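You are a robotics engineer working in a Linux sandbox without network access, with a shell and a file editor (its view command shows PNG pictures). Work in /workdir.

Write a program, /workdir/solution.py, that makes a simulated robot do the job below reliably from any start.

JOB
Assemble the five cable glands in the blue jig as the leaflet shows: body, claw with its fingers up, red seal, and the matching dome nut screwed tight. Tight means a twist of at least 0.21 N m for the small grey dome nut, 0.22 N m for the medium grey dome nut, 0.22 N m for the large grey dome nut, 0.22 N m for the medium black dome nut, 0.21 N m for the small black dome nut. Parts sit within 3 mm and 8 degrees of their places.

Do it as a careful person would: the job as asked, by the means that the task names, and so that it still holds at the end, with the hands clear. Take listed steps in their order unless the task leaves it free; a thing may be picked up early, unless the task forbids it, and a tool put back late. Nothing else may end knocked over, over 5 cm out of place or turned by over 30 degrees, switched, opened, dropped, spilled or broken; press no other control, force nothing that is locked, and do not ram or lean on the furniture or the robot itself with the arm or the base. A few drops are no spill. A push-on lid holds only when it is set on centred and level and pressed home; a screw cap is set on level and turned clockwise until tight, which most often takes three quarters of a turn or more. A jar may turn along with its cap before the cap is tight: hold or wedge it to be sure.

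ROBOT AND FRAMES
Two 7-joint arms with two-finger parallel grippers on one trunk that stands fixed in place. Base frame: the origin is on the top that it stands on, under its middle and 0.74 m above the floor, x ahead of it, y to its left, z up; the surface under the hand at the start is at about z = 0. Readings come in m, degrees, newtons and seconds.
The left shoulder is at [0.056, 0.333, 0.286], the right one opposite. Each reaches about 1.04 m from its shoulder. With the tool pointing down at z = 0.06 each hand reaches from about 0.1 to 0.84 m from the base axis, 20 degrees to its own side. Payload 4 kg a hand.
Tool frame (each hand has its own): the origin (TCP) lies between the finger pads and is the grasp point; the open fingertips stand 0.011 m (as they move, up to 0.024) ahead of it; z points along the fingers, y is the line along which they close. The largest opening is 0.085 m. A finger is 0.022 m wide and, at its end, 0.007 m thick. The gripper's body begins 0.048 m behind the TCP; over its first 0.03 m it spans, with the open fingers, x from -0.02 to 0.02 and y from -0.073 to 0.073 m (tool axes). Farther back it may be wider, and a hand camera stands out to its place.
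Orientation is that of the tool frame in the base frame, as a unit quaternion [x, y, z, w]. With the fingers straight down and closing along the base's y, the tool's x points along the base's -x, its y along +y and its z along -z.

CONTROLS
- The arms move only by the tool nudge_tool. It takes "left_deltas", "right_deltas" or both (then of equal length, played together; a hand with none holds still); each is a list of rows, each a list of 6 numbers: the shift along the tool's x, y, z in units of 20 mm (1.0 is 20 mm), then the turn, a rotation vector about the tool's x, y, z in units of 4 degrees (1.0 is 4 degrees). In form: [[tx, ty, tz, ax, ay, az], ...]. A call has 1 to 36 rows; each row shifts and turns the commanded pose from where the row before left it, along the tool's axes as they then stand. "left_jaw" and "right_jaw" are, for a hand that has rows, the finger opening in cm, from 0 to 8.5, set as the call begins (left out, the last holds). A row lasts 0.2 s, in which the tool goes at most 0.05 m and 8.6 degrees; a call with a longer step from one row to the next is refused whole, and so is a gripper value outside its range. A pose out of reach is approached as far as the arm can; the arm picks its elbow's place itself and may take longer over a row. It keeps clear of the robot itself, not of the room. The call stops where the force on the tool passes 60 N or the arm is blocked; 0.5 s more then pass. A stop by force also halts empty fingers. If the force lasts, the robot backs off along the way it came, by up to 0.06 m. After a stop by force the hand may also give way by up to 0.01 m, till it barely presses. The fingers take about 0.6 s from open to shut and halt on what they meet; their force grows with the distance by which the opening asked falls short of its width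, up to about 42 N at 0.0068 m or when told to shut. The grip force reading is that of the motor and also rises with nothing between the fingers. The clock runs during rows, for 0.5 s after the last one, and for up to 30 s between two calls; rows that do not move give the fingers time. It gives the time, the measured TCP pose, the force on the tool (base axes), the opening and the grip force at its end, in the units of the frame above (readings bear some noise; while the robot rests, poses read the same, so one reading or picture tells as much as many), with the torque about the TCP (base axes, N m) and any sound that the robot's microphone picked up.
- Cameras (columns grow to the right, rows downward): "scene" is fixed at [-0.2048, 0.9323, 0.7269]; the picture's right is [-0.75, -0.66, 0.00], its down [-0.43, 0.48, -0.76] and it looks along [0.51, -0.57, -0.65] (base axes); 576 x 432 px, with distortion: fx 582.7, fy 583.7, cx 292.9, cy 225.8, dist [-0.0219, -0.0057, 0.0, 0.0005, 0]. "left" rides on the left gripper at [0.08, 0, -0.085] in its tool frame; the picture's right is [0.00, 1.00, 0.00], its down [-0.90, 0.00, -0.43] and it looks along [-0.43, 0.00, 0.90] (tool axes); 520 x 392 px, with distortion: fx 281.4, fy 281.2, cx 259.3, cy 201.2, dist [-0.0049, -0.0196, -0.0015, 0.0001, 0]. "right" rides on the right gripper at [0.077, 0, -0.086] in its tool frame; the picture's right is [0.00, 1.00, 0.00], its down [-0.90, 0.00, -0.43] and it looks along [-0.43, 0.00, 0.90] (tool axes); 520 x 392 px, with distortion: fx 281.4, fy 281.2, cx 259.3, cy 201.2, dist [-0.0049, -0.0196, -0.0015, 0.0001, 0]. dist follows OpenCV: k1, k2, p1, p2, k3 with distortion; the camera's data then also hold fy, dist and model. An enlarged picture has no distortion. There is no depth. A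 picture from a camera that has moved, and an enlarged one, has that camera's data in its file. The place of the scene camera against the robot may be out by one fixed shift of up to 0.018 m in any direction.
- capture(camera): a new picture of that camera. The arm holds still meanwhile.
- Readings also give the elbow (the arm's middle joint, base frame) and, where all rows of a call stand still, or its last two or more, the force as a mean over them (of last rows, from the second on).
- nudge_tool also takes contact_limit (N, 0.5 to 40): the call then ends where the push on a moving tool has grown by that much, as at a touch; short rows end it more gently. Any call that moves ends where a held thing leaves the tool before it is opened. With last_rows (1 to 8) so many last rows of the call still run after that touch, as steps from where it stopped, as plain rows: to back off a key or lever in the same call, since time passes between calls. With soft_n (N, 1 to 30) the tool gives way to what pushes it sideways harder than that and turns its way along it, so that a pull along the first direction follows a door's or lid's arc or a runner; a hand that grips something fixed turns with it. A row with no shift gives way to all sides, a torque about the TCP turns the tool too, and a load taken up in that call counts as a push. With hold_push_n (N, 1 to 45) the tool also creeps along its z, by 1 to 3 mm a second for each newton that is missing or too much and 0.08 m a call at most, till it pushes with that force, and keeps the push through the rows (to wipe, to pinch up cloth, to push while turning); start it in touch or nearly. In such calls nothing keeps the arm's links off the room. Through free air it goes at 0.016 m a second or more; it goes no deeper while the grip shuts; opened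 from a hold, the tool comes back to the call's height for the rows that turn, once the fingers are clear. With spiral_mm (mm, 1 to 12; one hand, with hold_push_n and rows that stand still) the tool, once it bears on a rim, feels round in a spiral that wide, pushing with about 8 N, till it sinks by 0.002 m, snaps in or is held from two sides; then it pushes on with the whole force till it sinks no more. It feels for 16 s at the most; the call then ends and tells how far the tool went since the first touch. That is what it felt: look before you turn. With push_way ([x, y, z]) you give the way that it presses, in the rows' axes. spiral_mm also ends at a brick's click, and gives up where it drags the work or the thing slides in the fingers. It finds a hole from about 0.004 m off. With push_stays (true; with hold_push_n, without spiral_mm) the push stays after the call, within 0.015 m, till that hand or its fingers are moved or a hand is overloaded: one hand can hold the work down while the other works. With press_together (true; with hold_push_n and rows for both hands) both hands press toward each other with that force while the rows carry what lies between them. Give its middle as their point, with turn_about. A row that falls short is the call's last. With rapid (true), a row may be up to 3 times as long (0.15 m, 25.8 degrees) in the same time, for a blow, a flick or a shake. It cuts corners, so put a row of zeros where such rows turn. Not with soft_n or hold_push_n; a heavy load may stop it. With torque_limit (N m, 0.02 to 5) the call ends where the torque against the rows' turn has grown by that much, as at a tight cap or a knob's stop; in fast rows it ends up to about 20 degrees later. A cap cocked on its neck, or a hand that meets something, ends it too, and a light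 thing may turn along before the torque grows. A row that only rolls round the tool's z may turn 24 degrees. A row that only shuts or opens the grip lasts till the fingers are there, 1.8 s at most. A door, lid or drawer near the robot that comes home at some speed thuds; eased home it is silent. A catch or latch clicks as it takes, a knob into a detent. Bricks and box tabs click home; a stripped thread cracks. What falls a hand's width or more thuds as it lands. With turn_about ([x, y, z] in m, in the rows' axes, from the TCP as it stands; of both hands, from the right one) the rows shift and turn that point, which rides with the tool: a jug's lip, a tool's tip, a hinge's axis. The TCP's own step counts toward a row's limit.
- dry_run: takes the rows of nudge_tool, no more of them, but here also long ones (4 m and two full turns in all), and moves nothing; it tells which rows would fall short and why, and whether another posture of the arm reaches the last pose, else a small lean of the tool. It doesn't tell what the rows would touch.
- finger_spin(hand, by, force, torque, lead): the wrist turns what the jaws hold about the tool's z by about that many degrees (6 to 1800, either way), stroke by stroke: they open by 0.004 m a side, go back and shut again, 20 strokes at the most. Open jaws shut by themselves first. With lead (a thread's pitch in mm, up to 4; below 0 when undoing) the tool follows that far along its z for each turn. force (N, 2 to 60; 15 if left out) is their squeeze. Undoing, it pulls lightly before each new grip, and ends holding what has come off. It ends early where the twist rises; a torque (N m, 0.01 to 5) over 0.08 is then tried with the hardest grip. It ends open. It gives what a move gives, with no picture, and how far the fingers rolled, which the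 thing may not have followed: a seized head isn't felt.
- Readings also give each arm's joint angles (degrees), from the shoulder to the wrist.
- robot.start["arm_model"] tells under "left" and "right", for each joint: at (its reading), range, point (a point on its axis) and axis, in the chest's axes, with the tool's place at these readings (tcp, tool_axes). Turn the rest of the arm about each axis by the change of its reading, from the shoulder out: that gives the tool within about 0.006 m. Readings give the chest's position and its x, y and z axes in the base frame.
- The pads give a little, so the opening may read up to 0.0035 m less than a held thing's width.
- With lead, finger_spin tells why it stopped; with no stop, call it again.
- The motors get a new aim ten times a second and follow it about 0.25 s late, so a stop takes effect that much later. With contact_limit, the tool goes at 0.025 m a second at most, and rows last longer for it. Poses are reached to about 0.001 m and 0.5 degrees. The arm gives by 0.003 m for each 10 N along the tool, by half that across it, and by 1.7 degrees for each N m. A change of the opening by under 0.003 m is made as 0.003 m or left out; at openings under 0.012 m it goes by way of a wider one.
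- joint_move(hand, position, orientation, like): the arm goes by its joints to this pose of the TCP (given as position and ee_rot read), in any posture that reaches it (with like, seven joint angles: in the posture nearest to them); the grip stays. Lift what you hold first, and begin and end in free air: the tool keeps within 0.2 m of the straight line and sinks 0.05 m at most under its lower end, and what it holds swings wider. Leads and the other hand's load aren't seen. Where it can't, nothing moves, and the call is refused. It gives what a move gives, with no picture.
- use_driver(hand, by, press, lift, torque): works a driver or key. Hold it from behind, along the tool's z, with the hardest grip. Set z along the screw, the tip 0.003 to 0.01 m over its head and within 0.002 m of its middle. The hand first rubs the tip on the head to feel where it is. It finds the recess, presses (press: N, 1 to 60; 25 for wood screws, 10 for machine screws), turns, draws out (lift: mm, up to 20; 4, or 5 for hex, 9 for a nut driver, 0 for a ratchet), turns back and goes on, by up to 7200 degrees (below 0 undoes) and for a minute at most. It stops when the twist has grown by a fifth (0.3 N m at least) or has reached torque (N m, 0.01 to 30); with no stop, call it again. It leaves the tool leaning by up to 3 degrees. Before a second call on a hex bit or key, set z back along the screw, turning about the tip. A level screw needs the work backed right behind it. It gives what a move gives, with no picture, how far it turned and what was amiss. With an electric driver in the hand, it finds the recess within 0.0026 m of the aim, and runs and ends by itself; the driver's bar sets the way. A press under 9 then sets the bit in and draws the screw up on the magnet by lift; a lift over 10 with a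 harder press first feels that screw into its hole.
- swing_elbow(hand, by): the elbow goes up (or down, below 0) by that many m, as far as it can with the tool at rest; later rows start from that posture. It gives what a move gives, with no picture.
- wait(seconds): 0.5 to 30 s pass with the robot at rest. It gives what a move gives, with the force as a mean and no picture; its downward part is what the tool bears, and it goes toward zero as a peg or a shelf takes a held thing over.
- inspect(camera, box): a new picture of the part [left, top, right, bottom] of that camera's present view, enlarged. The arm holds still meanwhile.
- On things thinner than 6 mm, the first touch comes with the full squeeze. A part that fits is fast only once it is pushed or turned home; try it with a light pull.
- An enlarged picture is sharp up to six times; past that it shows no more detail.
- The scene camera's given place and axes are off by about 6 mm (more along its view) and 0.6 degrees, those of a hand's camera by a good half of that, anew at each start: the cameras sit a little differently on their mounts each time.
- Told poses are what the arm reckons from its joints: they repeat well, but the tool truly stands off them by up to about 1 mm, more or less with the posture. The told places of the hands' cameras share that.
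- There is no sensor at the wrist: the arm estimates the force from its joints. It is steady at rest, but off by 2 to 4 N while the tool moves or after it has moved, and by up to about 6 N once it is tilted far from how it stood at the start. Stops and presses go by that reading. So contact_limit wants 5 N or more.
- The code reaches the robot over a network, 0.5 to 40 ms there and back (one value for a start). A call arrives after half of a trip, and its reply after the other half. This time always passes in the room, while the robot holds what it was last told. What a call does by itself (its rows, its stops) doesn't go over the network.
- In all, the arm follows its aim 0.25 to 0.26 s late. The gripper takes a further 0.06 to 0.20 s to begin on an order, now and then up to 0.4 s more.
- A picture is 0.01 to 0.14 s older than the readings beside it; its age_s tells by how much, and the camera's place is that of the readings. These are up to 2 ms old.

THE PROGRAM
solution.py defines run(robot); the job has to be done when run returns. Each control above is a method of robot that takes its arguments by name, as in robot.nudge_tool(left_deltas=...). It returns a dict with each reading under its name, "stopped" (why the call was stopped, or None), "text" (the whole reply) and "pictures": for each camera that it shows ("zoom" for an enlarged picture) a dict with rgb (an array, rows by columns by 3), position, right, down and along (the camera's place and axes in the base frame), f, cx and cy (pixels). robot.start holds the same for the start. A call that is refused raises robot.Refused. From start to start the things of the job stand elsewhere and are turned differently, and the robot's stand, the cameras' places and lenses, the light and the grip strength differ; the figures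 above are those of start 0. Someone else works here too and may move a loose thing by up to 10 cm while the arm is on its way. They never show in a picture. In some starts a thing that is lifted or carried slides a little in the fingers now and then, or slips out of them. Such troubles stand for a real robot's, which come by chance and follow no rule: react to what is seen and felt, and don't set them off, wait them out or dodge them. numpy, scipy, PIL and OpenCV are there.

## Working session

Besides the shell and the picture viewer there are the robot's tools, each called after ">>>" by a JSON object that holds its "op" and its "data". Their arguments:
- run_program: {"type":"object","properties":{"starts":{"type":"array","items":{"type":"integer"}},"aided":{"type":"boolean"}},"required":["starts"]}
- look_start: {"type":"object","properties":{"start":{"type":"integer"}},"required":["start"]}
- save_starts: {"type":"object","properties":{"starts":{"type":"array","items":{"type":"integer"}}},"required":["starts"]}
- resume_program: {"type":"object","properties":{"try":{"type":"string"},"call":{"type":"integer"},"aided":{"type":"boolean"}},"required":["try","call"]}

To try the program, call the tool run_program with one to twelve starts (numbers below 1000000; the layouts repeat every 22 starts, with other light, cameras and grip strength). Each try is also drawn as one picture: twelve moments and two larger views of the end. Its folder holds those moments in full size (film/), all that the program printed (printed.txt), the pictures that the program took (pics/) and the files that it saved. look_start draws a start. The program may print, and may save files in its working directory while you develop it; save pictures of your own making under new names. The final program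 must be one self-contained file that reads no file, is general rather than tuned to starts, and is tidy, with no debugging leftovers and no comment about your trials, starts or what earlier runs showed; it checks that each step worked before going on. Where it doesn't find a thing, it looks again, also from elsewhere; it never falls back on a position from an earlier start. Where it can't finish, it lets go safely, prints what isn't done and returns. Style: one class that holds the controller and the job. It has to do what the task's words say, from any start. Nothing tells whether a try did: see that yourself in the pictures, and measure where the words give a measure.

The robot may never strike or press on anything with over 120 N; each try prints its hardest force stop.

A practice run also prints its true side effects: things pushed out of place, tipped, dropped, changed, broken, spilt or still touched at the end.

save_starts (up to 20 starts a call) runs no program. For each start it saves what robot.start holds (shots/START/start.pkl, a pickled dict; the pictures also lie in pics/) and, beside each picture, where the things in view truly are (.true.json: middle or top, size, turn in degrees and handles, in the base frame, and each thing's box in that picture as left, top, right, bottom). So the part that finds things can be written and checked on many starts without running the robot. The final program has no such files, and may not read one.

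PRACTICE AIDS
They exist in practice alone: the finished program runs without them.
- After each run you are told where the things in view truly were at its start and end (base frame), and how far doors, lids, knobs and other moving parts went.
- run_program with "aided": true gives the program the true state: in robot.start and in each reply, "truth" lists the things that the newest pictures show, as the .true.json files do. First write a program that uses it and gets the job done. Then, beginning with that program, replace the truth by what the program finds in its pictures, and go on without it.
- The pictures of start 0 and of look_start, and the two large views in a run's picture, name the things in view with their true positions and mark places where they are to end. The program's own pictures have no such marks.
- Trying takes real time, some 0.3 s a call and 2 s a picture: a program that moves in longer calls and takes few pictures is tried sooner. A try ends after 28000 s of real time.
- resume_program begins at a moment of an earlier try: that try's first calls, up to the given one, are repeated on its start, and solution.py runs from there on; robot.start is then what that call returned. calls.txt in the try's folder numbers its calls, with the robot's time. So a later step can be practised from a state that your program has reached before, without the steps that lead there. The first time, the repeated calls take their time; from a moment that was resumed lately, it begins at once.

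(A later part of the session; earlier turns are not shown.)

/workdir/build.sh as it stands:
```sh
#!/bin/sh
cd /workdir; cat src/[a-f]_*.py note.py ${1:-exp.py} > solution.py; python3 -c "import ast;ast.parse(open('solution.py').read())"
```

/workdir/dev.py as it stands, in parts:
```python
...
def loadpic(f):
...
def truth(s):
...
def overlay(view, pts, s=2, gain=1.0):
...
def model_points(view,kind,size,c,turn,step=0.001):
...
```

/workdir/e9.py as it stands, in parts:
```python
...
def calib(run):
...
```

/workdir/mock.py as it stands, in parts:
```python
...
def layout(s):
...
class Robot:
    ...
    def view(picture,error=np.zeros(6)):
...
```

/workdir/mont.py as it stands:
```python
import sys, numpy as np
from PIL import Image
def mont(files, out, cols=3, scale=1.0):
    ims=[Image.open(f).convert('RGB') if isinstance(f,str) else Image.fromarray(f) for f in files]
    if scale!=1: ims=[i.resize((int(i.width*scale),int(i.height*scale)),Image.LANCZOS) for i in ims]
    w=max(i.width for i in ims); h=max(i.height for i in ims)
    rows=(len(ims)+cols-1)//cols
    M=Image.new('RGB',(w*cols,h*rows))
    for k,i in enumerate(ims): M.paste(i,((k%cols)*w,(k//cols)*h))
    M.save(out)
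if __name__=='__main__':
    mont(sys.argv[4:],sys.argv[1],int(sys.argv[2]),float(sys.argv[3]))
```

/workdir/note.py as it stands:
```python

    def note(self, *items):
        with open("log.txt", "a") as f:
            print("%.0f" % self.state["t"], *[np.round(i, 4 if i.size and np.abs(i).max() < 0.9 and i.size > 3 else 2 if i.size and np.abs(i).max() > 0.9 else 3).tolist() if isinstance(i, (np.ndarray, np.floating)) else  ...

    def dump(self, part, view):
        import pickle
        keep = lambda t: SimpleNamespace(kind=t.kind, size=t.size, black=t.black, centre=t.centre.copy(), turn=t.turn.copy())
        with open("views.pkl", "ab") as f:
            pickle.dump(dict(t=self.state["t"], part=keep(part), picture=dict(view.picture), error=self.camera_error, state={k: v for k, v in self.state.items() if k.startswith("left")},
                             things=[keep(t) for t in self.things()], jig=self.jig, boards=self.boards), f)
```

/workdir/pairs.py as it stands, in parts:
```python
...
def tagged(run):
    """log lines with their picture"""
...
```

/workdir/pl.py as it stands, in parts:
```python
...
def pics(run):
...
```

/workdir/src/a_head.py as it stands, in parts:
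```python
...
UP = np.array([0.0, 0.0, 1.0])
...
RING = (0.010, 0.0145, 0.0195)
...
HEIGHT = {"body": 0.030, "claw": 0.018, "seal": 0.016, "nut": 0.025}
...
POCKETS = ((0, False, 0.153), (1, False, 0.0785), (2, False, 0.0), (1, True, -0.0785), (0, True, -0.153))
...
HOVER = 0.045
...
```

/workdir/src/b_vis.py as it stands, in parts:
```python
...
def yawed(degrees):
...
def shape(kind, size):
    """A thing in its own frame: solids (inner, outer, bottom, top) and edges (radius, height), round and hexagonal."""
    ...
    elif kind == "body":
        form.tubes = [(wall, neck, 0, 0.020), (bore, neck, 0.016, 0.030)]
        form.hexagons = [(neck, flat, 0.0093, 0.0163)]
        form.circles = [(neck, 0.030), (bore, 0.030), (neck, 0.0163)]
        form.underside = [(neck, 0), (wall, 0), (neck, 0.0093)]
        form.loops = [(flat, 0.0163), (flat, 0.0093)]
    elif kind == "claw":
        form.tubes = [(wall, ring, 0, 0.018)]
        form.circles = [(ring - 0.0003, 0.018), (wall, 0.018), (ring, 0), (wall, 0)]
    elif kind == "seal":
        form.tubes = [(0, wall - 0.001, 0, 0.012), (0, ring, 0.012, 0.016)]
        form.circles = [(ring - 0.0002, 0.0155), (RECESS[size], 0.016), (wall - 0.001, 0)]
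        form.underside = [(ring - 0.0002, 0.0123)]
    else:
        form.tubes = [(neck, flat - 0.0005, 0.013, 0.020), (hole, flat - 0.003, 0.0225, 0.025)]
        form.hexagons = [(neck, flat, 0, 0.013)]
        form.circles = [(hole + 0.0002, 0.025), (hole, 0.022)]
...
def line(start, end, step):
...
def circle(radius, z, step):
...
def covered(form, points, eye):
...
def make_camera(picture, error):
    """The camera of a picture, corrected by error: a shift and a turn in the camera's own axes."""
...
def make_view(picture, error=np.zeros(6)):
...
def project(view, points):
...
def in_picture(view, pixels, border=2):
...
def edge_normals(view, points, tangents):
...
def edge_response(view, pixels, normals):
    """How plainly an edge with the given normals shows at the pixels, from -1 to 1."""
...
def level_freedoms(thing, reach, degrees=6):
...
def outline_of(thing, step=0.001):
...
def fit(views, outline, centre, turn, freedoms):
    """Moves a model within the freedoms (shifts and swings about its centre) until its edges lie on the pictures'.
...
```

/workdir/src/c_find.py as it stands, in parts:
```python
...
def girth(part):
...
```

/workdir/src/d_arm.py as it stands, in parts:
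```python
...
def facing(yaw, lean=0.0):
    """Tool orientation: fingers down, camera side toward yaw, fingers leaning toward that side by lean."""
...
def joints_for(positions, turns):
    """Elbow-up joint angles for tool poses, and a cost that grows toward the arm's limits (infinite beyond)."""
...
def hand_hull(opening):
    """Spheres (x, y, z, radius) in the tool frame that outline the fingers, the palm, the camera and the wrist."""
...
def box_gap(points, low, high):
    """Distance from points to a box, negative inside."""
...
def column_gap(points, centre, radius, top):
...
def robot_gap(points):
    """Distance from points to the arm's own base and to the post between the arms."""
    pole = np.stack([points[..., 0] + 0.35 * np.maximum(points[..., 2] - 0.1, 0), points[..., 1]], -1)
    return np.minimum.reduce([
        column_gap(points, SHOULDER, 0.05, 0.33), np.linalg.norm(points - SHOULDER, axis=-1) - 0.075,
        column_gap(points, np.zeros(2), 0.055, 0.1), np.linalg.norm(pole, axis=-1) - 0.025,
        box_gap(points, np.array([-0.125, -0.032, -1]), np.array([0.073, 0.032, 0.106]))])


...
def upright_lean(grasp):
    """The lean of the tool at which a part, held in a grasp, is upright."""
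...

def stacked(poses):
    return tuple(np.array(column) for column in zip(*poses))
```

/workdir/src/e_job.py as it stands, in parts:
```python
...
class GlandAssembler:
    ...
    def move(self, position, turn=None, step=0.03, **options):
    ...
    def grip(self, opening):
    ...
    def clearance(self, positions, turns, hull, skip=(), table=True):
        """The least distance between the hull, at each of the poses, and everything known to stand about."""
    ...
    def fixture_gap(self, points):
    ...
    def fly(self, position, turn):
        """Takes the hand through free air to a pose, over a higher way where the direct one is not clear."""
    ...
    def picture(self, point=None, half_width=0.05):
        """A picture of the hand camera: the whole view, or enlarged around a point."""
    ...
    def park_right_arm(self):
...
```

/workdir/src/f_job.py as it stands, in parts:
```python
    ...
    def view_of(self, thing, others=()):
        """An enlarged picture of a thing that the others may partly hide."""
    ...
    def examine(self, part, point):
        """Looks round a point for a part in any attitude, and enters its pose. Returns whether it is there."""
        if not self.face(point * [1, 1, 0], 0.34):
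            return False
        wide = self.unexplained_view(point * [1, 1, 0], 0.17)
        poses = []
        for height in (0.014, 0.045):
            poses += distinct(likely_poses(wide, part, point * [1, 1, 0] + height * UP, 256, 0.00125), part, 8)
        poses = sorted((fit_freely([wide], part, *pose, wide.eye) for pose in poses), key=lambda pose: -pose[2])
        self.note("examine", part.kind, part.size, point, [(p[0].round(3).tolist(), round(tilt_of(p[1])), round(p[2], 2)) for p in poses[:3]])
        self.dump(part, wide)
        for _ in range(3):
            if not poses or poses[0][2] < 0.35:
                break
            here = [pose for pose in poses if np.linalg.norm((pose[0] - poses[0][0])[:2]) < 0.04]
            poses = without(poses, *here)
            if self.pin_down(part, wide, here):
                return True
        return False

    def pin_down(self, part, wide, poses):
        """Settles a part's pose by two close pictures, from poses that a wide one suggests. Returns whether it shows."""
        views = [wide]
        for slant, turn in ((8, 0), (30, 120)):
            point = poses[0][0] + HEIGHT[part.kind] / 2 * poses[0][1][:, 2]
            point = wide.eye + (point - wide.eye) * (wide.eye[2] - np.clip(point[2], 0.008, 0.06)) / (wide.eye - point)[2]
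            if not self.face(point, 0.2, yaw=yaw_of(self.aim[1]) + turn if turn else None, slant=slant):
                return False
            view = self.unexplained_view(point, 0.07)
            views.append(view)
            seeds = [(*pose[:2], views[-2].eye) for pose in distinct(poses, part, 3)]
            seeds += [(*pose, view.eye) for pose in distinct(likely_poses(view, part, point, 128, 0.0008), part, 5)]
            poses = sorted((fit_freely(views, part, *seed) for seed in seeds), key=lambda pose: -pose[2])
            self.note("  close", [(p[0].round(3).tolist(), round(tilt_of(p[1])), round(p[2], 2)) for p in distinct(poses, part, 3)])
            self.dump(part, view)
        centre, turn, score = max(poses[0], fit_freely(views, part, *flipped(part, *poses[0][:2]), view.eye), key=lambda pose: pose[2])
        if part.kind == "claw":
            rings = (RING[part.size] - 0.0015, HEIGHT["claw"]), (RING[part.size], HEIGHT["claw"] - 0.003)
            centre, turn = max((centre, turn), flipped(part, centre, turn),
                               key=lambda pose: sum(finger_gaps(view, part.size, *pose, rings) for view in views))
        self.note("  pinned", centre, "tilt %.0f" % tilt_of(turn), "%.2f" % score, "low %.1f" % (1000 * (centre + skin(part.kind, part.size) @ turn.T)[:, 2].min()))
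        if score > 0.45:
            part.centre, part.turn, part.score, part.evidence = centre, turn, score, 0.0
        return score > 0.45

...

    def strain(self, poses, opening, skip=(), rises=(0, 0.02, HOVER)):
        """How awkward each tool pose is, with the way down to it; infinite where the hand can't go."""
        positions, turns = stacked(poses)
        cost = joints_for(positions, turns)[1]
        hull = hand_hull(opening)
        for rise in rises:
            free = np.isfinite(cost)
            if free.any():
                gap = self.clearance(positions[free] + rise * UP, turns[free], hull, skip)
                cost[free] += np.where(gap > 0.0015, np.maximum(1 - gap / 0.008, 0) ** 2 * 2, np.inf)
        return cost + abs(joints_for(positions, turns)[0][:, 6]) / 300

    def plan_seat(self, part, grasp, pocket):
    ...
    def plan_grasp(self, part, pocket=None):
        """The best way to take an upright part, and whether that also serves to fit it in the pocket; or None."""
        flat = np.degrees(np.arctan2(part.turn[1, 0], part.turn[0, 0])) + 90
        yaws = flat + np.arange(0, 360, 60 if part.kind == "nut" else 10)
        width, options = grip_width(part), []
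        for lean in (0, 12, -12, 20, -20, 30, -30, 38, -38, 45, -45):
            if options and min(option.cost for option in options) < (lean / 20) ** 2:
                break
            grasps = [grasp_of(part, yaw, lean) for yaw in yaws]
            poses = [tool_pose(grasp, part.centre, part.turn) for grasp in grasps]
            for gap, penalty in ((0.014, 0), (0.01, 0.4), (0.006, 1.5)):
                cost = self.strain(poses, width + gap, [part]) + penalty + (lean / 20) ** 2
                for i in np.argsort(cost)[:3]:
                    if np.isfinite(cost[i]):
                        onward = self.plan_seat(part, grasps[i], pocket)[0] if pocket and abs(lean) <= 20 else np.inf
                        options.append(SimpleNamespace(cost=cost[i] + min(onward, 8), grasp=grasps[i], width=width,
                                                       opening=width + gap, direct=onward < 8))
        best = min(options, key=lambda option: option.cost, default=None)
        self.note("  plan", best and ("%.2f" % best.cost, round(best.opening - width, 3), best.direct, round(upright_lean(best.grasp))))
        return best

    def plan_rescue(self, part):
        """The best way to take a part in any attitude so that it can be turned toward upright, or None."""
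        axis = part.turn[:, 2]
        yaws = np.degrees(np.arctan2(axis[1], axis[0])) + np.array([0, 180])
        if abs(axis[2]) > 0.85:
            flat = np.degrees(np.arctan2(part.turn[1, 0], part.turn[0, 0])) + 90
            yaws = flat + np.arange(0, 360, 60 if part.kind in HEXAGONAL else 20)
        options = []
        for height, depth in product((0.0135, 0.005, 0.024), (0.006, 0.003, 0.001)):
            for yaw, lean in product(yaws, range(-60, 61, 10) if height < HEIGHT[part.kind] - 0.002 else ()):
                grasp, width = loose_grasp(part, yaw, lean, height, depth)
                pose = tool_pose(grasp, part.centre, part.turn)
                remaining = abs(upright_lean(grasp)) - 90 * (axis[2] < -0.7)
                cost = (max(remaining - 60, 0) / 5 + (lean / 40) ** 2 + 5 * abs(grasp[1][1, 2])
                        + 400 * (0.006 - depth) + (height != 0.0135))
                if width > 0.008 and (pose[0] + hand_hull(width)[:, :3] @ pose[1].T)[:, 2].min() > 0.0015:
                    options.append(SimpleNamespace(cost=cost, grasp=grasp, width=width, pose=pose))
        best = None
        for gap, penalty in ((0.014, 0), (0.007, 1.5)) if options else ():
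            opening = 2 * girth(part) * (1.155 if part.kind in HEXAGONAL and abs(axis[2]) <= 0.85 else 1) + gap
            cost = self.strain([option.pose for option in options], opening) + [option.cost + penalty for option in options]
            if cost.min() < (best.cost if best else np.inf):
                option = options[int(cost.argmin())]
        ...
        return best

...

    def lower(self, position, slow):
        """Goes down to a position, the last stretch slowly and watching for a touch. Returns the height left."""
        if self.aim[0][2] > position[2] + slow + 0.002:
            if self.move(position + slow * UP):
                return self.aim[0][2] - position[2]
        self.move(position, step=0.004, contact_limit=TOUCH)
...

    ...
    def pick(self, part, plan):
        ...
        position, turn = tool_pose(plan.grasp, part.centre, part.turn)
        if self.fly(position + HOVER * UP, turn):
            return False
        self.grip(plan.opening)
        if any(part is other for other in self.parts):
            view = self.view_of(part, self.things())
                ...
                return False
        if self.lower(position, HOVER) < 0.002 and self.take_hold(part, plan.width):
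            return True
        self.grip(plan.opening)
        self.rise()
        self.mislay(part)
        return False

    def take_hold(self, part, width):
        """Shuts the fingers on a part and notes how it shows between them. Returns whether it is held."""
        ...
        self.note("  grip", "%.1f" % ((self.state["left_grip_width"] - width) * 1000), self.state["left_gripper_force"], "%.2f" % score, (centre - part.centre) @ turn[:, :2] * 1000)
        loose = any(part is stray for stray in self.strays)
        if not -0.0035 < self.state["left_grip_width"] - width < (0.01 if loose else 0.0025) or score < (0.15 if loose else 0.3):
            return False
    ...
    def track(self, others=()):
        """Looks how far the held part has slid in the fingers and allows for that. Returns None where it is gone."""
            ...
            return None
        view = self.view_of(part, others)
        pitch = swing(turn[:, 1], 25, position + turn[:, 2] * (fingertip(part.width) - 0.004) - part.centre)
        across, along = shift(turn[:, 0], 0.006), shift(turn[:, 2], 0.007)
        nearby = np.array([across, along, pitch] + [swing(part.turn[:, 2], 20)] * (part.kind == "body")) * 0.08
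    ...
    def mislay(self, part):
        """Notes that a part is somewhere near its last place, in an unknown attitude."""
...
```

```bash
cd /workdir && cat e9.py | head -30; cat > e15.py <<'EOF'
from e9 import *
from pl import pics
run='022_start11'; err=calib(run)
lo,hi=np.array([-0.125,-0.032,0]),np.array([0.073,0.032,0.106])
E=[]
for z in (0,0.106):
    c=[np.array([x,y,z]) for x,y in ((lo[0],lo[1]),(hi[0],lo[1]),(hi[0],hi[1]),(lo[0],hi[1]),(lo[0],lo[1]))]
    E.append(np.vstack([line(a,b,0.003)[0] for a,b in zip(c,c[1:])]))
E.append(circle(0.055,0,0.003)[0])
out=[]
for t,f in pics(run):
    p=loadpic(f); v=make_camera(p,err); v.rgb=p['rgb']
    px=project(v,np.array([[0.073,0.032,0.05]]))
    if in_picture(v,px,40).all() and (np.array([0.073,0.032,0.05])-v.eye)@v.axes[2]>0.05:
        if all(np.linalg.norm(v.eye-e)>0.03 for e,_,_ in out): out.append((v.eye,t,f)); print(t,f,v.eye.round(3),p['f'])
ims=[]
for _,t,f in out[:6]:
    v=make_view(loadpic(f),err); ims.append(overlay(v,E,1,1.5))
while len(ims)%3: ims.append(ims[0]*0)
Image.fromarray(np.vstack([np.hstack(ims[i:i+3]) for i in range(0,len(ims),3)])).save('/tmp/m.png')
EOF
python3 e15.py
```

```text
from dev import *
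from pairs import pairs
import pickle
def calib(run):
    l=[l for l in open(f'/workdir/runs/{run}/log.txt') if ' adjust ' in l][-1]
    a,b=re.findall(r'\[.*?\]',l)[:2]; return np.r_[np.array(eval(a))/1000,np.radians(eval(b))]
AX=np.array([[0,1,0],[-0.9046,0,-0.4261],[-0.4261,0,0.9046]])
@lru_cache(None)
def mount(s):
    st=pickle.load(open(f'/workdir/shots/{s}/start.pkl','rb')); p=st['pictures']['left']; R=Rotation.from_quat(st['left_ee_rot']).as_matrix()
    return R.T@(np.array(p['position'])-st['left_position']),np.array([p['right'],p['down'],p['along']])@R
def toolview(f,err):
    pos,A=mount(int(re.search(r'start(\d+)',f).group(1)))
    p=loadpic(f); p.update(position=pos,right=A[0],down=A[1],along=A[2]); return make_view(p,err)
def screen(view,width):
    def hidden(points):
        rays = points[:, None] + (view.eye - points)[:, None] * np.linspace(0.01, 0.8, 40)[:, None]
        return ((abs(rays[..., 0]) < 0.012) & (abs(rays[..., 1]) > width / 2 + 0.0005) & (rays[..., 2] < fingertip(width) + 0.001)).any(1)
    return hidden
if __name__=='__main__':
  D=[]
  for run in ('020_start0','020_start8','020_start21'):
    err=calib(run)
    for kind,size,t,a,b in pairs(run):
        va=toolview(a,err); best=(-1,)
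        for lean in (0,12,-12,20,-20):
            for yaw in (range(0,60,10) if kind in HEXAGONAL else [0]):
                part=SimpleNamespace(kind=kind,size=size,turn=yawed(yaw)); c,R=grasp_of(part,0,lean)
                c,R,s=fit(va,partial(contour,kind,size),c,R,[shift(facing(0,lean).T[:,0],0.003),shift((0,1,0),0.002),swing(R[:,2],6)],screen(va,grip_width(part)))
                if s>best[0]: best=(s,c,R,lean)
12.4 /workdir/runs/022_start11/pics/006_left.png [0.377 0.4   0.488] 281.4
48.1 /workdir/runs/022_start11/pics/045_left.png [ 0.35  -0.022  0.392] 281.4
51.6 /workdir/runs/022_start11/pics/049_left.png [0.371 0.254 0.391] 281.4
69.6 /workdir/runs/022_start11/pics/062_zoom.png [ 0.082 -0.048  0.391] 525.4
739.3 /workdir/runs/022_start11/pics/562_zoom.png [ 0.177 -0.034  0.392] 525.4
748.2 /workdir/runs/022_start11/pics/564_zoom.png [0.064 0.036 0.22 ] 549.7
```

View /tmp/m.png

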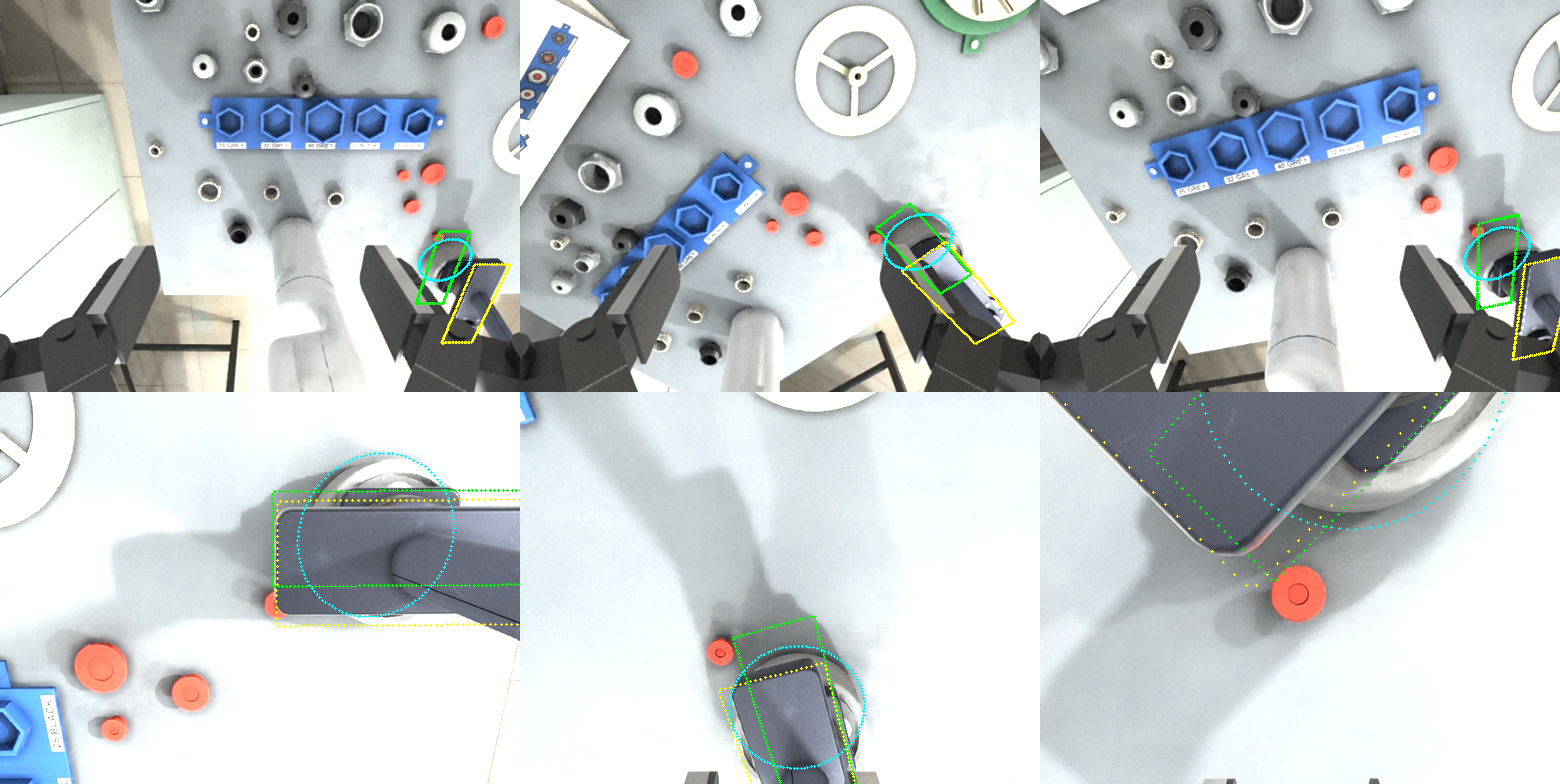

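```bash
cd /workdir && cp -r src src_022 && cat > x1.py <<'EOF'


def run(robot):
    g = GlandAssembler(robot)
    g.park_right_arm()
    for p, yaw, lean in (((0.2, 0.06, 0.12), 0, -45), ((0.12, 0.14, 0.14), 60, -25), ((0.25, -0.05, 0.1), -20, -50)):
        try:
            g.fly(np.array(p) + 0.15 * UP, facing(yaw, lean))
            g.move(np.array(p))
            g.picture(np.array([0.04, 0.02, 0.06]), 0.14)
            g.move(np.array(p) + 0.15 * UP)
        except robot.Refused as e:
            print(e)
EOF
./build.sh x1.py; python3 - <<'EOF'
from dev import *
for p, yaw, lean in (((0.2, 0.06, 0.12), 0, -45), ((0.12, 0.14, 0.14), 60, -25), ((0.25, -0.05, 0.1), -20, -50)):
    R=facing(yaw,lean); P=np.array(p); print(joints_for(np.array([P,P+0.15*UP]),np.array([R,R])), (P-0.31*R[:,2]).round(2), (P+R@[0.08,0,-0.085]).round(2))
EOF
df -h /workdir | tail -1; du -sh runs
```

```text
(array([[ 36.9579657 ,  41.24070975,   0.        , 105.65082338,
        -26.31743713,  73.52098542, -20.02769454],
       [ 36.9579657 ,  26.40926102,   0.        ,  97.14801608,
        -25.24563424,  94.58816677, -30.17448721]]), array([0.        , 0.01674652])) [0.42 0.06 0.34] [0.32 0.06 0.12]
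(array([[ 31.45953977,   2.1789143 ,   0.        , 153.18633038,
        -48.94317373,  34.07491035, -48.05054393],
       [ 31.45953977, -20.54863378,  -0.        , 130.88406967,
        -26.53475159,  71.0314112 , -82.39106507]]), array([       inf, 0.27818419])) [0.19 0.25 0.42] [0.17 0.23 0.18]
(array([[ 48.16338241,  61.12371049,   0.        ,  66.06358656,
        -21.44903578,  98.59857555, -22.35163385],
       [ 48.16338241,  50.16028972,   0.        ,  59.61531313,
        -23.45382386, 114.71097437, -29.26985642]]), array([0.108853,      inf])) [ 0.47 -0.13  0.3 ] [ 0.36 -0.09  0.09]
/dev/vda        252G  3.3G   78G   4% /
1.6G	runs
```

```bash
cd /workdir && sed -i 's/for p, yaw, lean in .*/for p, yaw, lean in (((0.2, 0.06, 0.12), 0, -45), ((0.19, 0.14, 0.11), 35, -45)):/' x1.py && ./build.sh x1.py && python3 - <<'EOF'
from dev import *
for p, yaw, lean in (((0.2, 0.06, 0.12), 0, -45), ((0.19, 0.14, 0.11), 35, -45)):
    R=facing(yaw,lean); P=np.array(p); print(joints_for(np.array([P,P+0.15*UP]),np.array([R,R]))[1], (P-0.31*R[:,2]).round(2), (P+R@[0.08,0,-0.085]).round(2))
EOF
```

```text
[0.         0.01674652] [0.42 0.06 0.34] [0.32 0.06 0.12]
[0. 0.] [0.37 0.27 0.33] [0.29 0.21 0.11]
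```

>>> {"op": "run_program", "data": {"starts": [11], "aided": true}}

```text
start 11: the program ran to its end; ended at 18 s after 11 calls; force stops 0; side effects: none; picture: runs/023_start11/film.png
truly, at the start (base frame, m): small grey gland body middle [0.369, 0.407, 0.015], turned 59.0 degrees; medium grey gland body middle [0.468, 0.555, 0.015], turned -60.0 degrees; medium seal middle [0.432, 0.057, 0.008], turned 147.0 degrees; large grey gland body middle [0.432, 0.253, 0.015], turned -79.0 degrees; large seal middle [0.203, 0.09, 0.008], turned -69.0 degrees; medium black gland body middle [0.08, 0.44, 0.015], turned -129.0 degrees; medium claw middle [0.166, 0.378, 0.009], turned -160.0 degrees; medium seal middle [0.136, 0.111, 0.008], turned 23.0 degrees; small black gland body middle [0.55, 0.029, 0.015], turned 154.0 degrees; small claw middle [0.42, 0.411, 0.009], turned 94.0 degrees; small seal middle [0.199, 0.142, 0.008], turned -96.0 degrees; small grey dome nut middle [0.375, 0.484, 0.012], turned 110.0 degrees; medium grey dome nut middle [0.42, -0.029, 0.012], turned 71.0 degrees; large grey dome nut middle [0.422, 0.13, 0.012], turned -5.0 degrees; medium black dome nut middle [0.436, 0.354, 0.012], turned -83.0 degrees; small black dome nut middle [0.346, 0.33, 0.012], turned 124.0 degrees
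truly, at the end (base frame, m): small grey gland body middle [0.369, 0.407, 0.015], turned 59.0 degrees; small seal middle [0.069, 0.043, 0.008], turned 12.0 degrees; medium grey gland body middle [0.468, 0.555, 0.015], turned -60.0 degrees; medium seal middle [0.432, 0.057, 0.008], turned 147.0 degrees; large grey gland body middle [0.432, 0.253, 0.015], turned -79.0 degrees; large seal middle [0.203, 0.09, 0.008], turned -69.0 degrees; medium black gland body middle [0.08, 0.44, 0.015], turned -129.0 degrees; medium claw middle [0.166, 0.378, 0.009], turned -160.0 degrees; medium seal middle [0.136, 0.111, 0.008], turned 23.0 degrees; small black gland body middle [0.55, 0.029, 0.015], turned 154.0 degrees; small claw middle [0.42, 0.411, 0.009], turned 94.0 degrees; small seal middle [0.199, 0.142, 0.008], turned -96.0 degrees; small grey dome nut middle [0.375, 0.484, 0.012], turned 110.0 degrees; medium grey dome nut middle [0.42, -0.029, 0.012], turned 71.0 degrees; large grey dome nut middle [0.422, 0.13, 0.012], turned -5.0 degrees; medium black dome nut middle [0.436, 0.354, 0.012], turned -83.0 degrees
```

```bash
cd /workdir && cat > e15.py <<'EOF'
from e9 import *
from pl import pics
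run='023_start11'; err=calib('022_start11')
lo,hi=np.array([-0.125,-0.027,0]),np.array([0.071,0.027,0.106])
E=[]
for z in (0.08,0.106):
    c=[np.array([x,y,z]) for x,y in ((lo[0],lo[1]),(hi[0],lo[1]),(hi[0],hi[1]),(lo[0],hi[1]),(lo[0],lo[1]))]
    E.append(np.vstack([line(a,b,0.003)[0] for a,b in zip(c,c[1:])]))
E.append(circle(0.053,0,0.003)[0])
ims=[overlay(make_view(loadpic(f),err),E,1.5,1.5) for t,f in pics(run) if 'zoom' in f]
Image.fromarray(np.hstack(ims)).save('/tmp/m.png')
EOF
python3 e15.py
```

```text
(no output)
```

View /tmp/m.png

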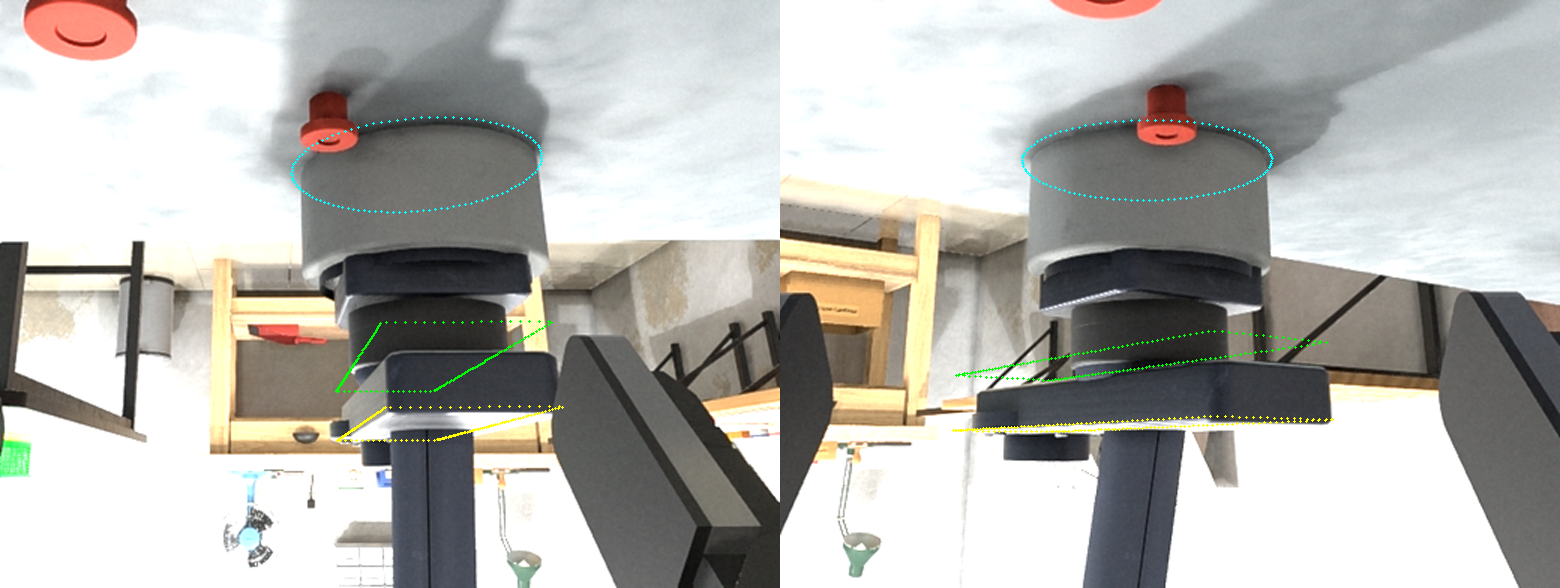

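```bash
cd /workdir && cat > e16.py <<'EOF'
from e9 import *
from pairs import tagged
ims=[]
for run in ('022_start11','022_start15'):
  err=calib(run); seen=set()
  for t,w,l,f in tagged(run):
    if w=='look': kind,size=l.split()[2],int(l.split()[3]); xy=eval(re.search(r'\[.*?\]',l).group(0))
    if w=='hover' and kind=='claw' and size not in seen:
        seen.add(size); v=make_view(loadpic(f),err); p=SimpleNamespace(kind=kind,size=size,turn=np.eye(3))
        c,R,s=fit([v],outline_of(p),np.r_[xy,0],np.eye(3),level_freedoms(p,0.003))
        prof=[]
        for z in np.arange(0.002,0.012,0.00025):
            P,T=circle(RING[size],z,0.0005); ok=~covered(shape(kind,size),P,v.eye-c); px,n=edge_normals(v,c+P[ok],T[ok]); prof.append(edge_response(v,px,n).mean())
        print(run,size,'%.2f'%s,np.round(prof,1)[8:26], 0.002+0.00025*np.argmax(prof))
        P,T=circle(RING[size],0.006,0.001); ok=~covered(shape(kind,size),P,v.eye-c)
        ims.append(overlay(v,[model_points(v,kind,size,c,R),c+P[ok]],1)[40:330,110:410])
Image.fromarray(np.hstack(ims)).save('/tmp/m.png')
EOF
python3 e16.py
```

```text
022_start11 2 0.73 [0.2 0.2 0.2 0.3 0.3 0.4 0.5 0.6 0.8 0.8 0.8 0.7 0.5 0.5 0.6 0.6 0.5 0.4] 0.00625
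022_start11 1 0.67 [0.2 0.2 0.2 0.2 0.2 0.2 0.2 0.3 0.5 0.9 0.9 0.8 0.6 0.7 0.7 0.5 0.4 0.3] 0.006500000000000001
022_start11 0 0.68 [0.3 0.3 0.3 0.3 0.3 0.3 0.4 0.5 0.7 0.8 0.8 0.8 0.7 0.6 0.6 0.7 0.7 0.6] 0.006500000000000001
022_start15 2 0.74 [0.4 0.4 0.4 0.4 0.4 0.4 0.5 0.6 0.7 0.8 0.9 0.9 0.9 0.8 0.7 0.6 0.6 0.7] 0.00675
022_start15 1 0.72 [0.3 0.3 0.3 0.3 0.3 0.3 0.4 0.5 0.7 0.8 0.9 0.9 0.9 0.8 0.7 0.7 0.7 0.7] 0.00675
022_start15 0 0.66 [0.2 0.2 0.2 0.3 0.3 0.3 0.3 0.3 0.5 0.7 0.8 0.9 0.8 0.6 0.6 0.7 0.7 0.6] 0.00675
```

View /tmp/m.png

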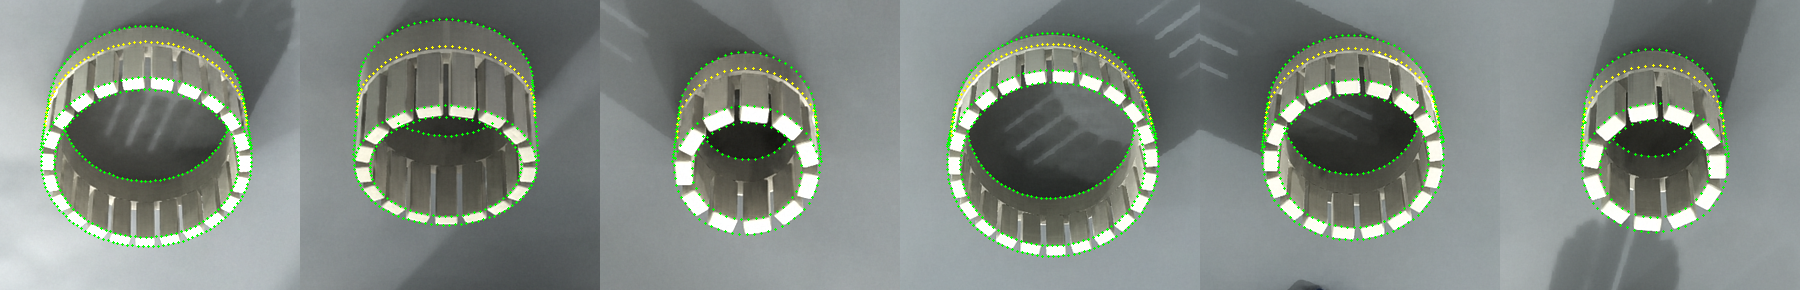

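```bash
cd /workdir && python3 - <<'EOF'
import re
def sub(f,a,b,n=1):
    s=open(f).read(); assert s.count(a)>=1,(f,a); assert n is None or s.count(a)==n,(f,a,s.count(a)); open(f,'w').write(s.replace(a,b))
sub('src/b_vis.py','form.circles = [(ring - 0.0003, 0.018), (wall, 0.018), (ring, 0), (wall, 0)]','form.circles = [(ring - 0.0003, 0.018), (wall, 0.018), (ring, 0.0068), (ring, 0), (wall, 0)]')
sub('src/d_arm.py','''column_gap(points, np.zeros(2), 0.055, 0.1), np.linalg.norm(pole, axis=-1) - 0.025,
        box_gap(points, np.array([-0.125, -0.032, -1]), np.array([0.073, 0.032, 0.106]))])''','''column_gap(points, np.zeros(2), 0.053, 0.1), np.linalg.norm(pole, axis=-1) - 0.025,
        box_gap(points, np.array([-0.125, -0.029, 0.086]), np.array([0.073, 0.029, 0.109]))])''')
sub('src/d_arm.py','''def stacked(poses):''','''def way_back(turn):
    """The step back along the tool's axis that gains one unit of height."""
    return turn[..., 2] / turn[..., 2:, 2]


def stacked(poses):''')
f='src/f_job.py'
sub(f,'''    def strain(self, poses, opening, skip=(), rises=(0, 0.02, HOVER)):
        """How awkward each tool pose is, with the way down to it; infinite where the hand can't go."""
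        positions, turns = stacked(poses)
        cost = joints_for(positions, turns)[1]
        hull = hand_hull(opening)
        for rise in rises:
            free = np.isfinite(cost)
            if free.any():
                gap = self.clearance(positions[free] + rise * UP, turns[free], hull, skip)
                cost[free] += np.where(gap > 0.0015, np.maximum(1 - gap / 0.008, 0) ** 2 * 2, np.inf)
        return cost + abs(joints_for(positions, turns)[0][:, 6]) / 300
''','''    def strain(self, poses, opening, skip=(), rises=(0, 0.02, HOVER), slanting=False):
        """How awkward each tool pose is, with the upright or slanting way down to it; infinite where it can't be had."""
        positions, turns = stacked(poses)
        ways = way_back(turns) if slanting else UP
        joints, cost = joints_for(positions, turns)
        cost = np.maximum(cost, joints_for(positions + rises[-1] * ways, turns)[1])
        hull = hand_hull(opening)
        for rise in rises:
            free = np.isfinite(cost)
            if free.any():
                gap = self.clearance((positions + rise * ways)[free], turns[free], hull, skip)
                cost[free] += np.where(gap > 0.0015, np.maximum(1 - gap / 0.008, 0) ** 2 * 2, np.inf)
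        return cost + abs(joints[:, 6]) / 300
''')
sub(f,'for lean in (0, 12, -12, 20, -20, 30, -30, 38, -38, 45, -45):','for lean in (0, 12, -12, 20, -20, 30, -30, 38, -38, 45, -45, 55, -55):')
sub(f,'cost = self.strain(poses, width + gap, [part]) + penalty','cost = self.strain(poses, width + gap, [part], slanting=True) + penalty')
sub(f,'''            cost = self.strain([option.pose for option in options], opening) + [option.cost + penalty for option in options]
''','''            cost = self.strain([option.pose for option in options], opening, slanting=True)
            cost += [option.cost + penalty for option in options]
''')
sub(f,'''    def lower(self, position, slow):
        """Goes down to a position, the last stretch slowly and watching for a touch. Returns the height left."""
        if self.aim[0][2] > position[2] + slow + 0.002:
            if self.move(position + slow * UP):''','''    def lower(self, position, slow):
        """Goes down to a position, the last stretch slowly and watching for a touch. Returns the height left."""
        if self.aim[0][2] > position[2] + slow + 0.002:
            if self.move(position + slow * UP):''')
sub(f,'''        if self.fly(position + HOVER * UP, turn):
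            return False
        self.grip(plan.opening)
''','''        hover = position + HOVER * way_back(turn)
        if self.fly(hover, turn):
            return False
        self.grip(plan.opening)
''')
sub(f,'''        if self.lower(position, HOVER) < 0.002 and self.take_hold(part, plan.width):
            return True
        self.grip(plan.opening)
        self.rise()
        self.mislay(part)
        return False
''','''        held = self.lower(position, HOVER) < 0.002 and self.take_hold(part, plan.width)
        if not held:
            self.grip(plan.opening)
        if self.move(hover, step=0.02) and held and self.track() is None or not held:
            self.mislay(part)
        return self.held is part
''')
sub(f,'''        self.dump(part, wide)
''','''        self.dump("examine", wide, part)
''')
sub(f,'''            self.dump(part, view)
''','''            self.dump("close", view, part)
''')
sub(f,'''        loose = any(part is stray for stray in self.strays)
''','''        self.dump("grip", view, part, fitted=(centre, rotation, score))
        loose = any(part is stray for stray in self.strays)
''')
sub(f,'''        view = self.view_of(part, others)
''','''        view = self.view_of(part, others)
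        self.dump("track", view, part, others=[(o.kind, o.size, o.centre, o.turn) for o in others])
''')
open('note.py','w').write('''

    def note(self, *items):
        with open("log.txt", "a") as f:
            print("%.0f" % self.state["t"], *[np.round(i, 4 if i.size and np.abs(i).max() < 0.9 and i.size > 3 else 2 if i.size and np.abs(i).max() > 0.9 else 3).tolist() if isinstance(i, (np.ndarray, np.floating)) else i for i in items], file=f)

    def dump(self, tag, view, part, **more):
        import pickle
        if view is None or not hasattr(view, "picture"):
            return
        keep = lambda t: SimpleNamespace(kind=t.kind, size=t.size, black=t.black, centre=t.centre.copy(), turn=t.turn.copy())
        picture = dict(view.picture)
        picture["rgb"] = cv2.imencode(".png", np.asarray(picture["rgb"], np.uint8))[1]
        with open("views.pkl", "ab") as f:
            pickle.dump(dict(tag=tag, t=self.state["t"], part=dict(vars(part)), picture=picture, error=self.camera_error, state={k: v for k, v in self.state.items() if k.startswith("left")},
                             things=[keep(t) for t in self.things()], jig=self.jig, boards=self.boards, clutter=self.clutter, **more), f)
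''')
EOF
sed -n 60,140p mock.py
```

```text
        for r in np.array(left_deltas):
            d,a=r[:3]*0.02,r[3:]*4
            assert np.linalg.norm(d)<=0.05 and np.linalg.norm(a)<=(24 if np.abs(r[:5]).max()<1e-5 else 8.6),r
            s.p=s.p+s.R@d; s.R=s.R@spin(np.radians(a)); s.t+=max(0.2,np.linalg.norm(d)/0.025 if contact_limit else 0); s.sync()
            if not np.isfinite(joints_for(s.p[None],s.R[None])[1][0]): print('   out of reach',s.p.round(3),joints_for(s.p[None],s.R[None])[0].round())
            if torque_limit and s.held:
                s.held.turned=getattr(s.held,'turned',0)+np.linalg.norm(a)
                if s.held.turned>1465: return s.reply('twist')
        return s.reply()
def play(start):
    r=Robot(start); G=S['GlandAssembler']
    def view(picture,error=np.zeros(6)):
        v=make_camera(picture,error); v.picture=picture; v.rgb=picture['rgb']; v.hidden=lambda p:0; return v
    S['make_view']=view
    S['fit']=lambda views,outline,centre,turn,freedoms:(views[0].hidden(centre[None]+[[0,0,0.01]]),(centre.copy(),turn.copy(),0.8))[1]
    S['traced']=lambda *a:None
    S['find_plate']=lambda v:NS(centre=r.J,turn=np.eye(3))
    S['find_parts']=lambda v:[NS(kind=p.kind,size=p.size,black=p.black,centre=p.centre.copy(),turn=p.turn.copy(),score=0.8,evidence=3,whole=True,distance=np.linalg.norm(v.eye-p.centre)) for p in r.parts if p.centre[2]<0.001 and in_picture(v,project(v,p.centre[None]),25)[0]]
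    S['find_furniture']=lambda *a:([(np.array([0.208,-0.208,-1]),np.array([0.41,0.235,0.27])),(np.array([0.176,-0.6,-1]),np.array([0.38,-0.358,0.27]))],[(r.J[:2]+[-0.018,-0.378],0.077,0.03)])
    if os.path.exists('log.txt'): os.remove('log.txt')
    t=time.time(); S['run'](r); L=open('log.txt').read()
    print(start,'placed',sum(p.centre[2]>0.001 for p in r.parts),'tight',sum(getattr(p,'turned',0)>1465 for p in r.parts),'t',round(r.t),'calls',r.calls,'pics',r.pics,'staged',L.count('set down'),'cpu',round(time.time()-t),[l for l in L.split('\n') if 'MISLAID' in l or 'joints' in l],flush=True)
if __name__=='__main__':
    os.makedirs('/tmp/mock%s'%sys.argv[1],exist_ok=True); os.chdir('/tmp/mock%s'%sys.argv[1])
    for a in sys.argv[1:]:
        try: play(int(a))
        except Exception: print(a,traceback.format_exc()[-900:])
```

```bash
cd /workdir && ./build.sh && cat jigs.json && cat > reach.py <<'EOF'
import sys; from mock import *
G=S['GlandAssembler']
def make(J):
    g=G.__new__(G); g.jig=NS(centre=np.r_[J,0],turn=np.eye(3)); g.note=lambda *a:None
    g.pockets=[NS(kind='pocket',size=z,black=b,stack=[],turn=yawed(30),centre=g.jig.centre+[0,o,0]) for z,b,o in POCKETS]
    g.parts=[]; g.boards=[(np.array([0.208,-0.208,-1]),np.array([0.41,0.235,0.27])),(np.array([0.176,-0.6,-1]),np.array([0.38,-0.358,0.27]))]; g.clutter=[(g.jig.centre[:2]+[-0.018,-0.378],0.077,0.03)]
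    return g
if __name__=='__main__':
  g=make((0.292,0.294)); kind,size=sys.argv[1],int(sys.argv[2])
  ys=np.arange(0.62,-0.14,-0.02)
  print('     '+''.join('%-5.1f'%y for y in ys[::5]))
  for x in list(np.arange(0.56,0.44,-0.02))+[0.36,0.34,0.22]+list(np.arange(0.18,-0.1,-0.02)):
    row=''
    for y in ys:
        p=NS(kind=kind,size=size,black=False,centre=np.array([x,y,0]),turn=yawed(17)); g.parts=[p]
        if g.fixture_gap(p.centre[None]+[[0,0,0.002],[0,0,HEIGHT[kind]]]).min()<girth(p)+0.002 or np.linalg.norm(p.centre[:2]-g.clutter[0][0])<0.077+girth(p): row+='#'; continue
        b=g.plan_grasp(p); row+='X' if b is None else str(int(abs(upright_lean(b.grasp))/10+0.01))
    print('%5.2f'%x,row,flush=True)
EOF
(timeout 550 python3 reach.py seal 0 > /tmp/r1.txt &  timeout 550 python3 reach.py nut 2 > /tmp/r2.txt; wait); paste /tmp/r1.txt /tmp/r2.txt
```

```text
{"0": [0.292, 0.394], "1": [0.292, 0.444], "2": [0.292, 0.494], "3": [0.292, 0.294], "4": [0.292, 0.394], "5": [0.292, 0.444], "6": [0.292, 0.444], "7": [0.292, 0.294], "8": [0.292, 0.294], "9": [0.292, 0.394], "10": [0.292, 0.394], "11": [0.292, 0.294], "12": [0.292, 0.294], "13": [0.242, 0.444], "14": [0.292, 0.494], "15": [0.292, 0.494], "16": [0.292, 0.294], "17": [0.292, 0.494], "18": [0.292, 0.494], "19": [0.292, 0.494], "20": [0.292, 0.494], "21": [0.292, 0.494]}     0.6  0.5  0.4  0.3  0.2  0.1  0.0  -0.1 	     0.6  0.5  0.4  0.3  0.2  0.1  0.0  -0.1 
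 0.56 0111########################422112####	 0.56 0112#########################XX3X#####
 0.54 0011########################110112####	 0.54 0111#########################2X11#####
 0.52 0000########################000111####	 0.52 0001#########################1011#####
 0.50 0000########################000011####	 0.50 0000#########################0001#####
 0.48 0000011001111111111100011110000000####	 0.48 0000########################00000#####
 0.46 0000000000000000000000000000000000####	 0.46 000000000000000000000000000000000#####
 0.44 00000000000000000000000000000000000000	 0.44 00000000000000000000000000000000000000
 0.36 00000000000000000000000000000000001#X0	 0.36 000000000000000000000000000000000#####
 0.34 000000#####################000001#####	 0.34 00000#######################0000######
 0.22 00000111111222222221111110000000######	 0.22 000011######################000#######
 0.18 00011111222233333322221111100000000000	 0.18 0011111122233333333222111110000000####
 0.16 00011111223333333333221111100000000000	 0.16 00111112223333333333222111110000000000
 0.14 00011112223333333333222111100000000000	 0.14 00111112233333333333322111111000000000
 0.12 00111112233333##3333322111110000000000	 0.12 0111112223333####333322211111000000000
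 0.10 0011112223333####333322211111111110000	 0.10 011111223333######33332211111111111000
 0.08 001111223333######33332211111122211000	 0.08 01111122333########333221110332#221000
 0.06 001111223333######333322113032###21000	 0.06 01111122333########333233230X#####1000
 0.04 001111223333######3333222130X#####1000	 0.04 01111122333########3342332XX#######100
 0.02 0011112223333####33332221330#######100	 0.02 011111223333######33342333XX#######100
 0.00 00111112233333##333332221133#######100	 0.00 0011112223333####3333223124#########00
-0.02 0001111222333333333322211113#######110	-0.02 0011111223333XX433333221223X#######110
-0.04 00011111223333333333221111111#####1110	-0.04 001111122233333333332221212X#######110
-0.06 00011111222233333322221111111X###41110	-0.06 000111112223333333322211112X1#####3110
-0.08 00001111122223333222211111111355321110	-0.08 0001111112223333322221111124125#433110
-0.10 00000111111222332221111110011233321100	-0.10 00001111112233322222111111011234331100
```

```bash
cd /workdir && (python3 mock.py 0 3 7 8 11 & python3 mock.py 12 13 16 1 2; wait) 2>&1 | tail -20
```

```text
0 placed 20 tight 5 t 1001 calls 514 pics 193 staged 2 cpu 9 []
12 placed 17 tight 4 t 1011 calls 494 pics 203 staged 4 cpu 13 []
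3 placed 20 tight 5 t 1071 calls 540 pics 198 staged 3 cpu 7 []
13 placed 20 tight 5 t 1096 calls 546 pics 193 staged 2 cpu 10 []
7 placed 20 tight 5 t 1081 calls 542 pics 198 staged 3 cpu 8 []
8 placed 20 tight 5 t 1101 calls 558 pics 203 staged 4 cpu 8 []
16 placed 20 tight 5 t 1103 calls 554 pics 204 staged 4 cpu 12 []
11 placed 20 tight 5 t 1049 calls 530 pics 193 staged 2 cpu 7 []
1 placed 20 tight 5 t 1052 calls 532 pics 193 staged 2 cpu 7 []
2 placed 20 tight 5 t 997 calls 515 pics 194 staged 2 cpu 7 []
```

```bash
cd /workdir && python3 mock.py 12; grep -B3 -E "STEP.*False$" /tmp/mock12/log.txt | grep -E "look|plan|STEP" | cut -c1-150 | head -30; python3 -c "
from mock import *
print([(p.kind,p.size,p.centre[:2].round(3).tolist()) for p in layout(12)[1]], len(dev.truth(12)))"
```

```text
12 placed 17 tight 4 t 1011 calls 494 pics 203 staged 4 cpu 13 []
117 STEP body 1 True False
161 STEP body 0 False False
313 STEP claw 0 True False
316 look claw 0 [0.132, 0.327] claw0:0.80 slant 40
316   plan None
316 STEP claw 0 True False
319 look claw 0 [0.132, 0.327] claw0:0.80 slant 40
319   plan None
319 STEP claw 0 True False
322 look claw 0 [0.132, 0.327] claw0:0.80 slant 40
322   plan None
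322 STEP claw 0 True False
324 look claw 0 [0.132, 0.327] claw0:0.80 slant 40
324   plan None
324 STEP claw 0 True False
327 look claw 0 [0.132, 0.327] claw0:0.80 slant 40
327   plan None
327 STEP claw 0 True False
330 look claw 0 [0.132, 0.327] claw0:0.80 slant 40
330   plan None
330 STEP claw 0 True False
333 look claw 0 [0.132, 0.327] claw0:0.80 slant 40
333   plan None
333 STEP claw 0 True False
336 look claw 0 [0.132, 0.327] claw0:0.80 slant 40
336   plan None
336 STEP claw 0 True False
338 look claw 0 [0.132, 0.327] claw0:0.80 slant 40
338   plan None
338 STEP claw 0 True False
[('body', 0, [0.146, 0.267]), ('claw', 0, [0.209, 0.345]), ('seal', 0, [0.145, 0.367]), ('body', 1, [0.43, 0.471]), ('seal', 1, [0.342, 0.074]), ('body', 2, [0.388, 0.295]), ('claw', 2, [0.32, 0.565]), ('seal', 2, [0.208, 0.066]), ('body', 1, [0.039, 0.429]), ('claw', 1, [0.44, 0.539]), ('seal', 1, [0.06, 0.232]), ('body', 0, [0.136, 0.023]), ('claw', 0, [0.132, 0.327]), ('seal', 0, [0.451, 0.062]), ('nut', 0, [0.51, 0.552]), ('nut', 1, [0.205, 0.185]), ('claw', 1, [0.145, 0.544]), ('nut', 2, [0.089, 0.516]), ('nut', 1, [0.086, 0.158]), ('nut', 0, [0.422, 0.159])] 16
```

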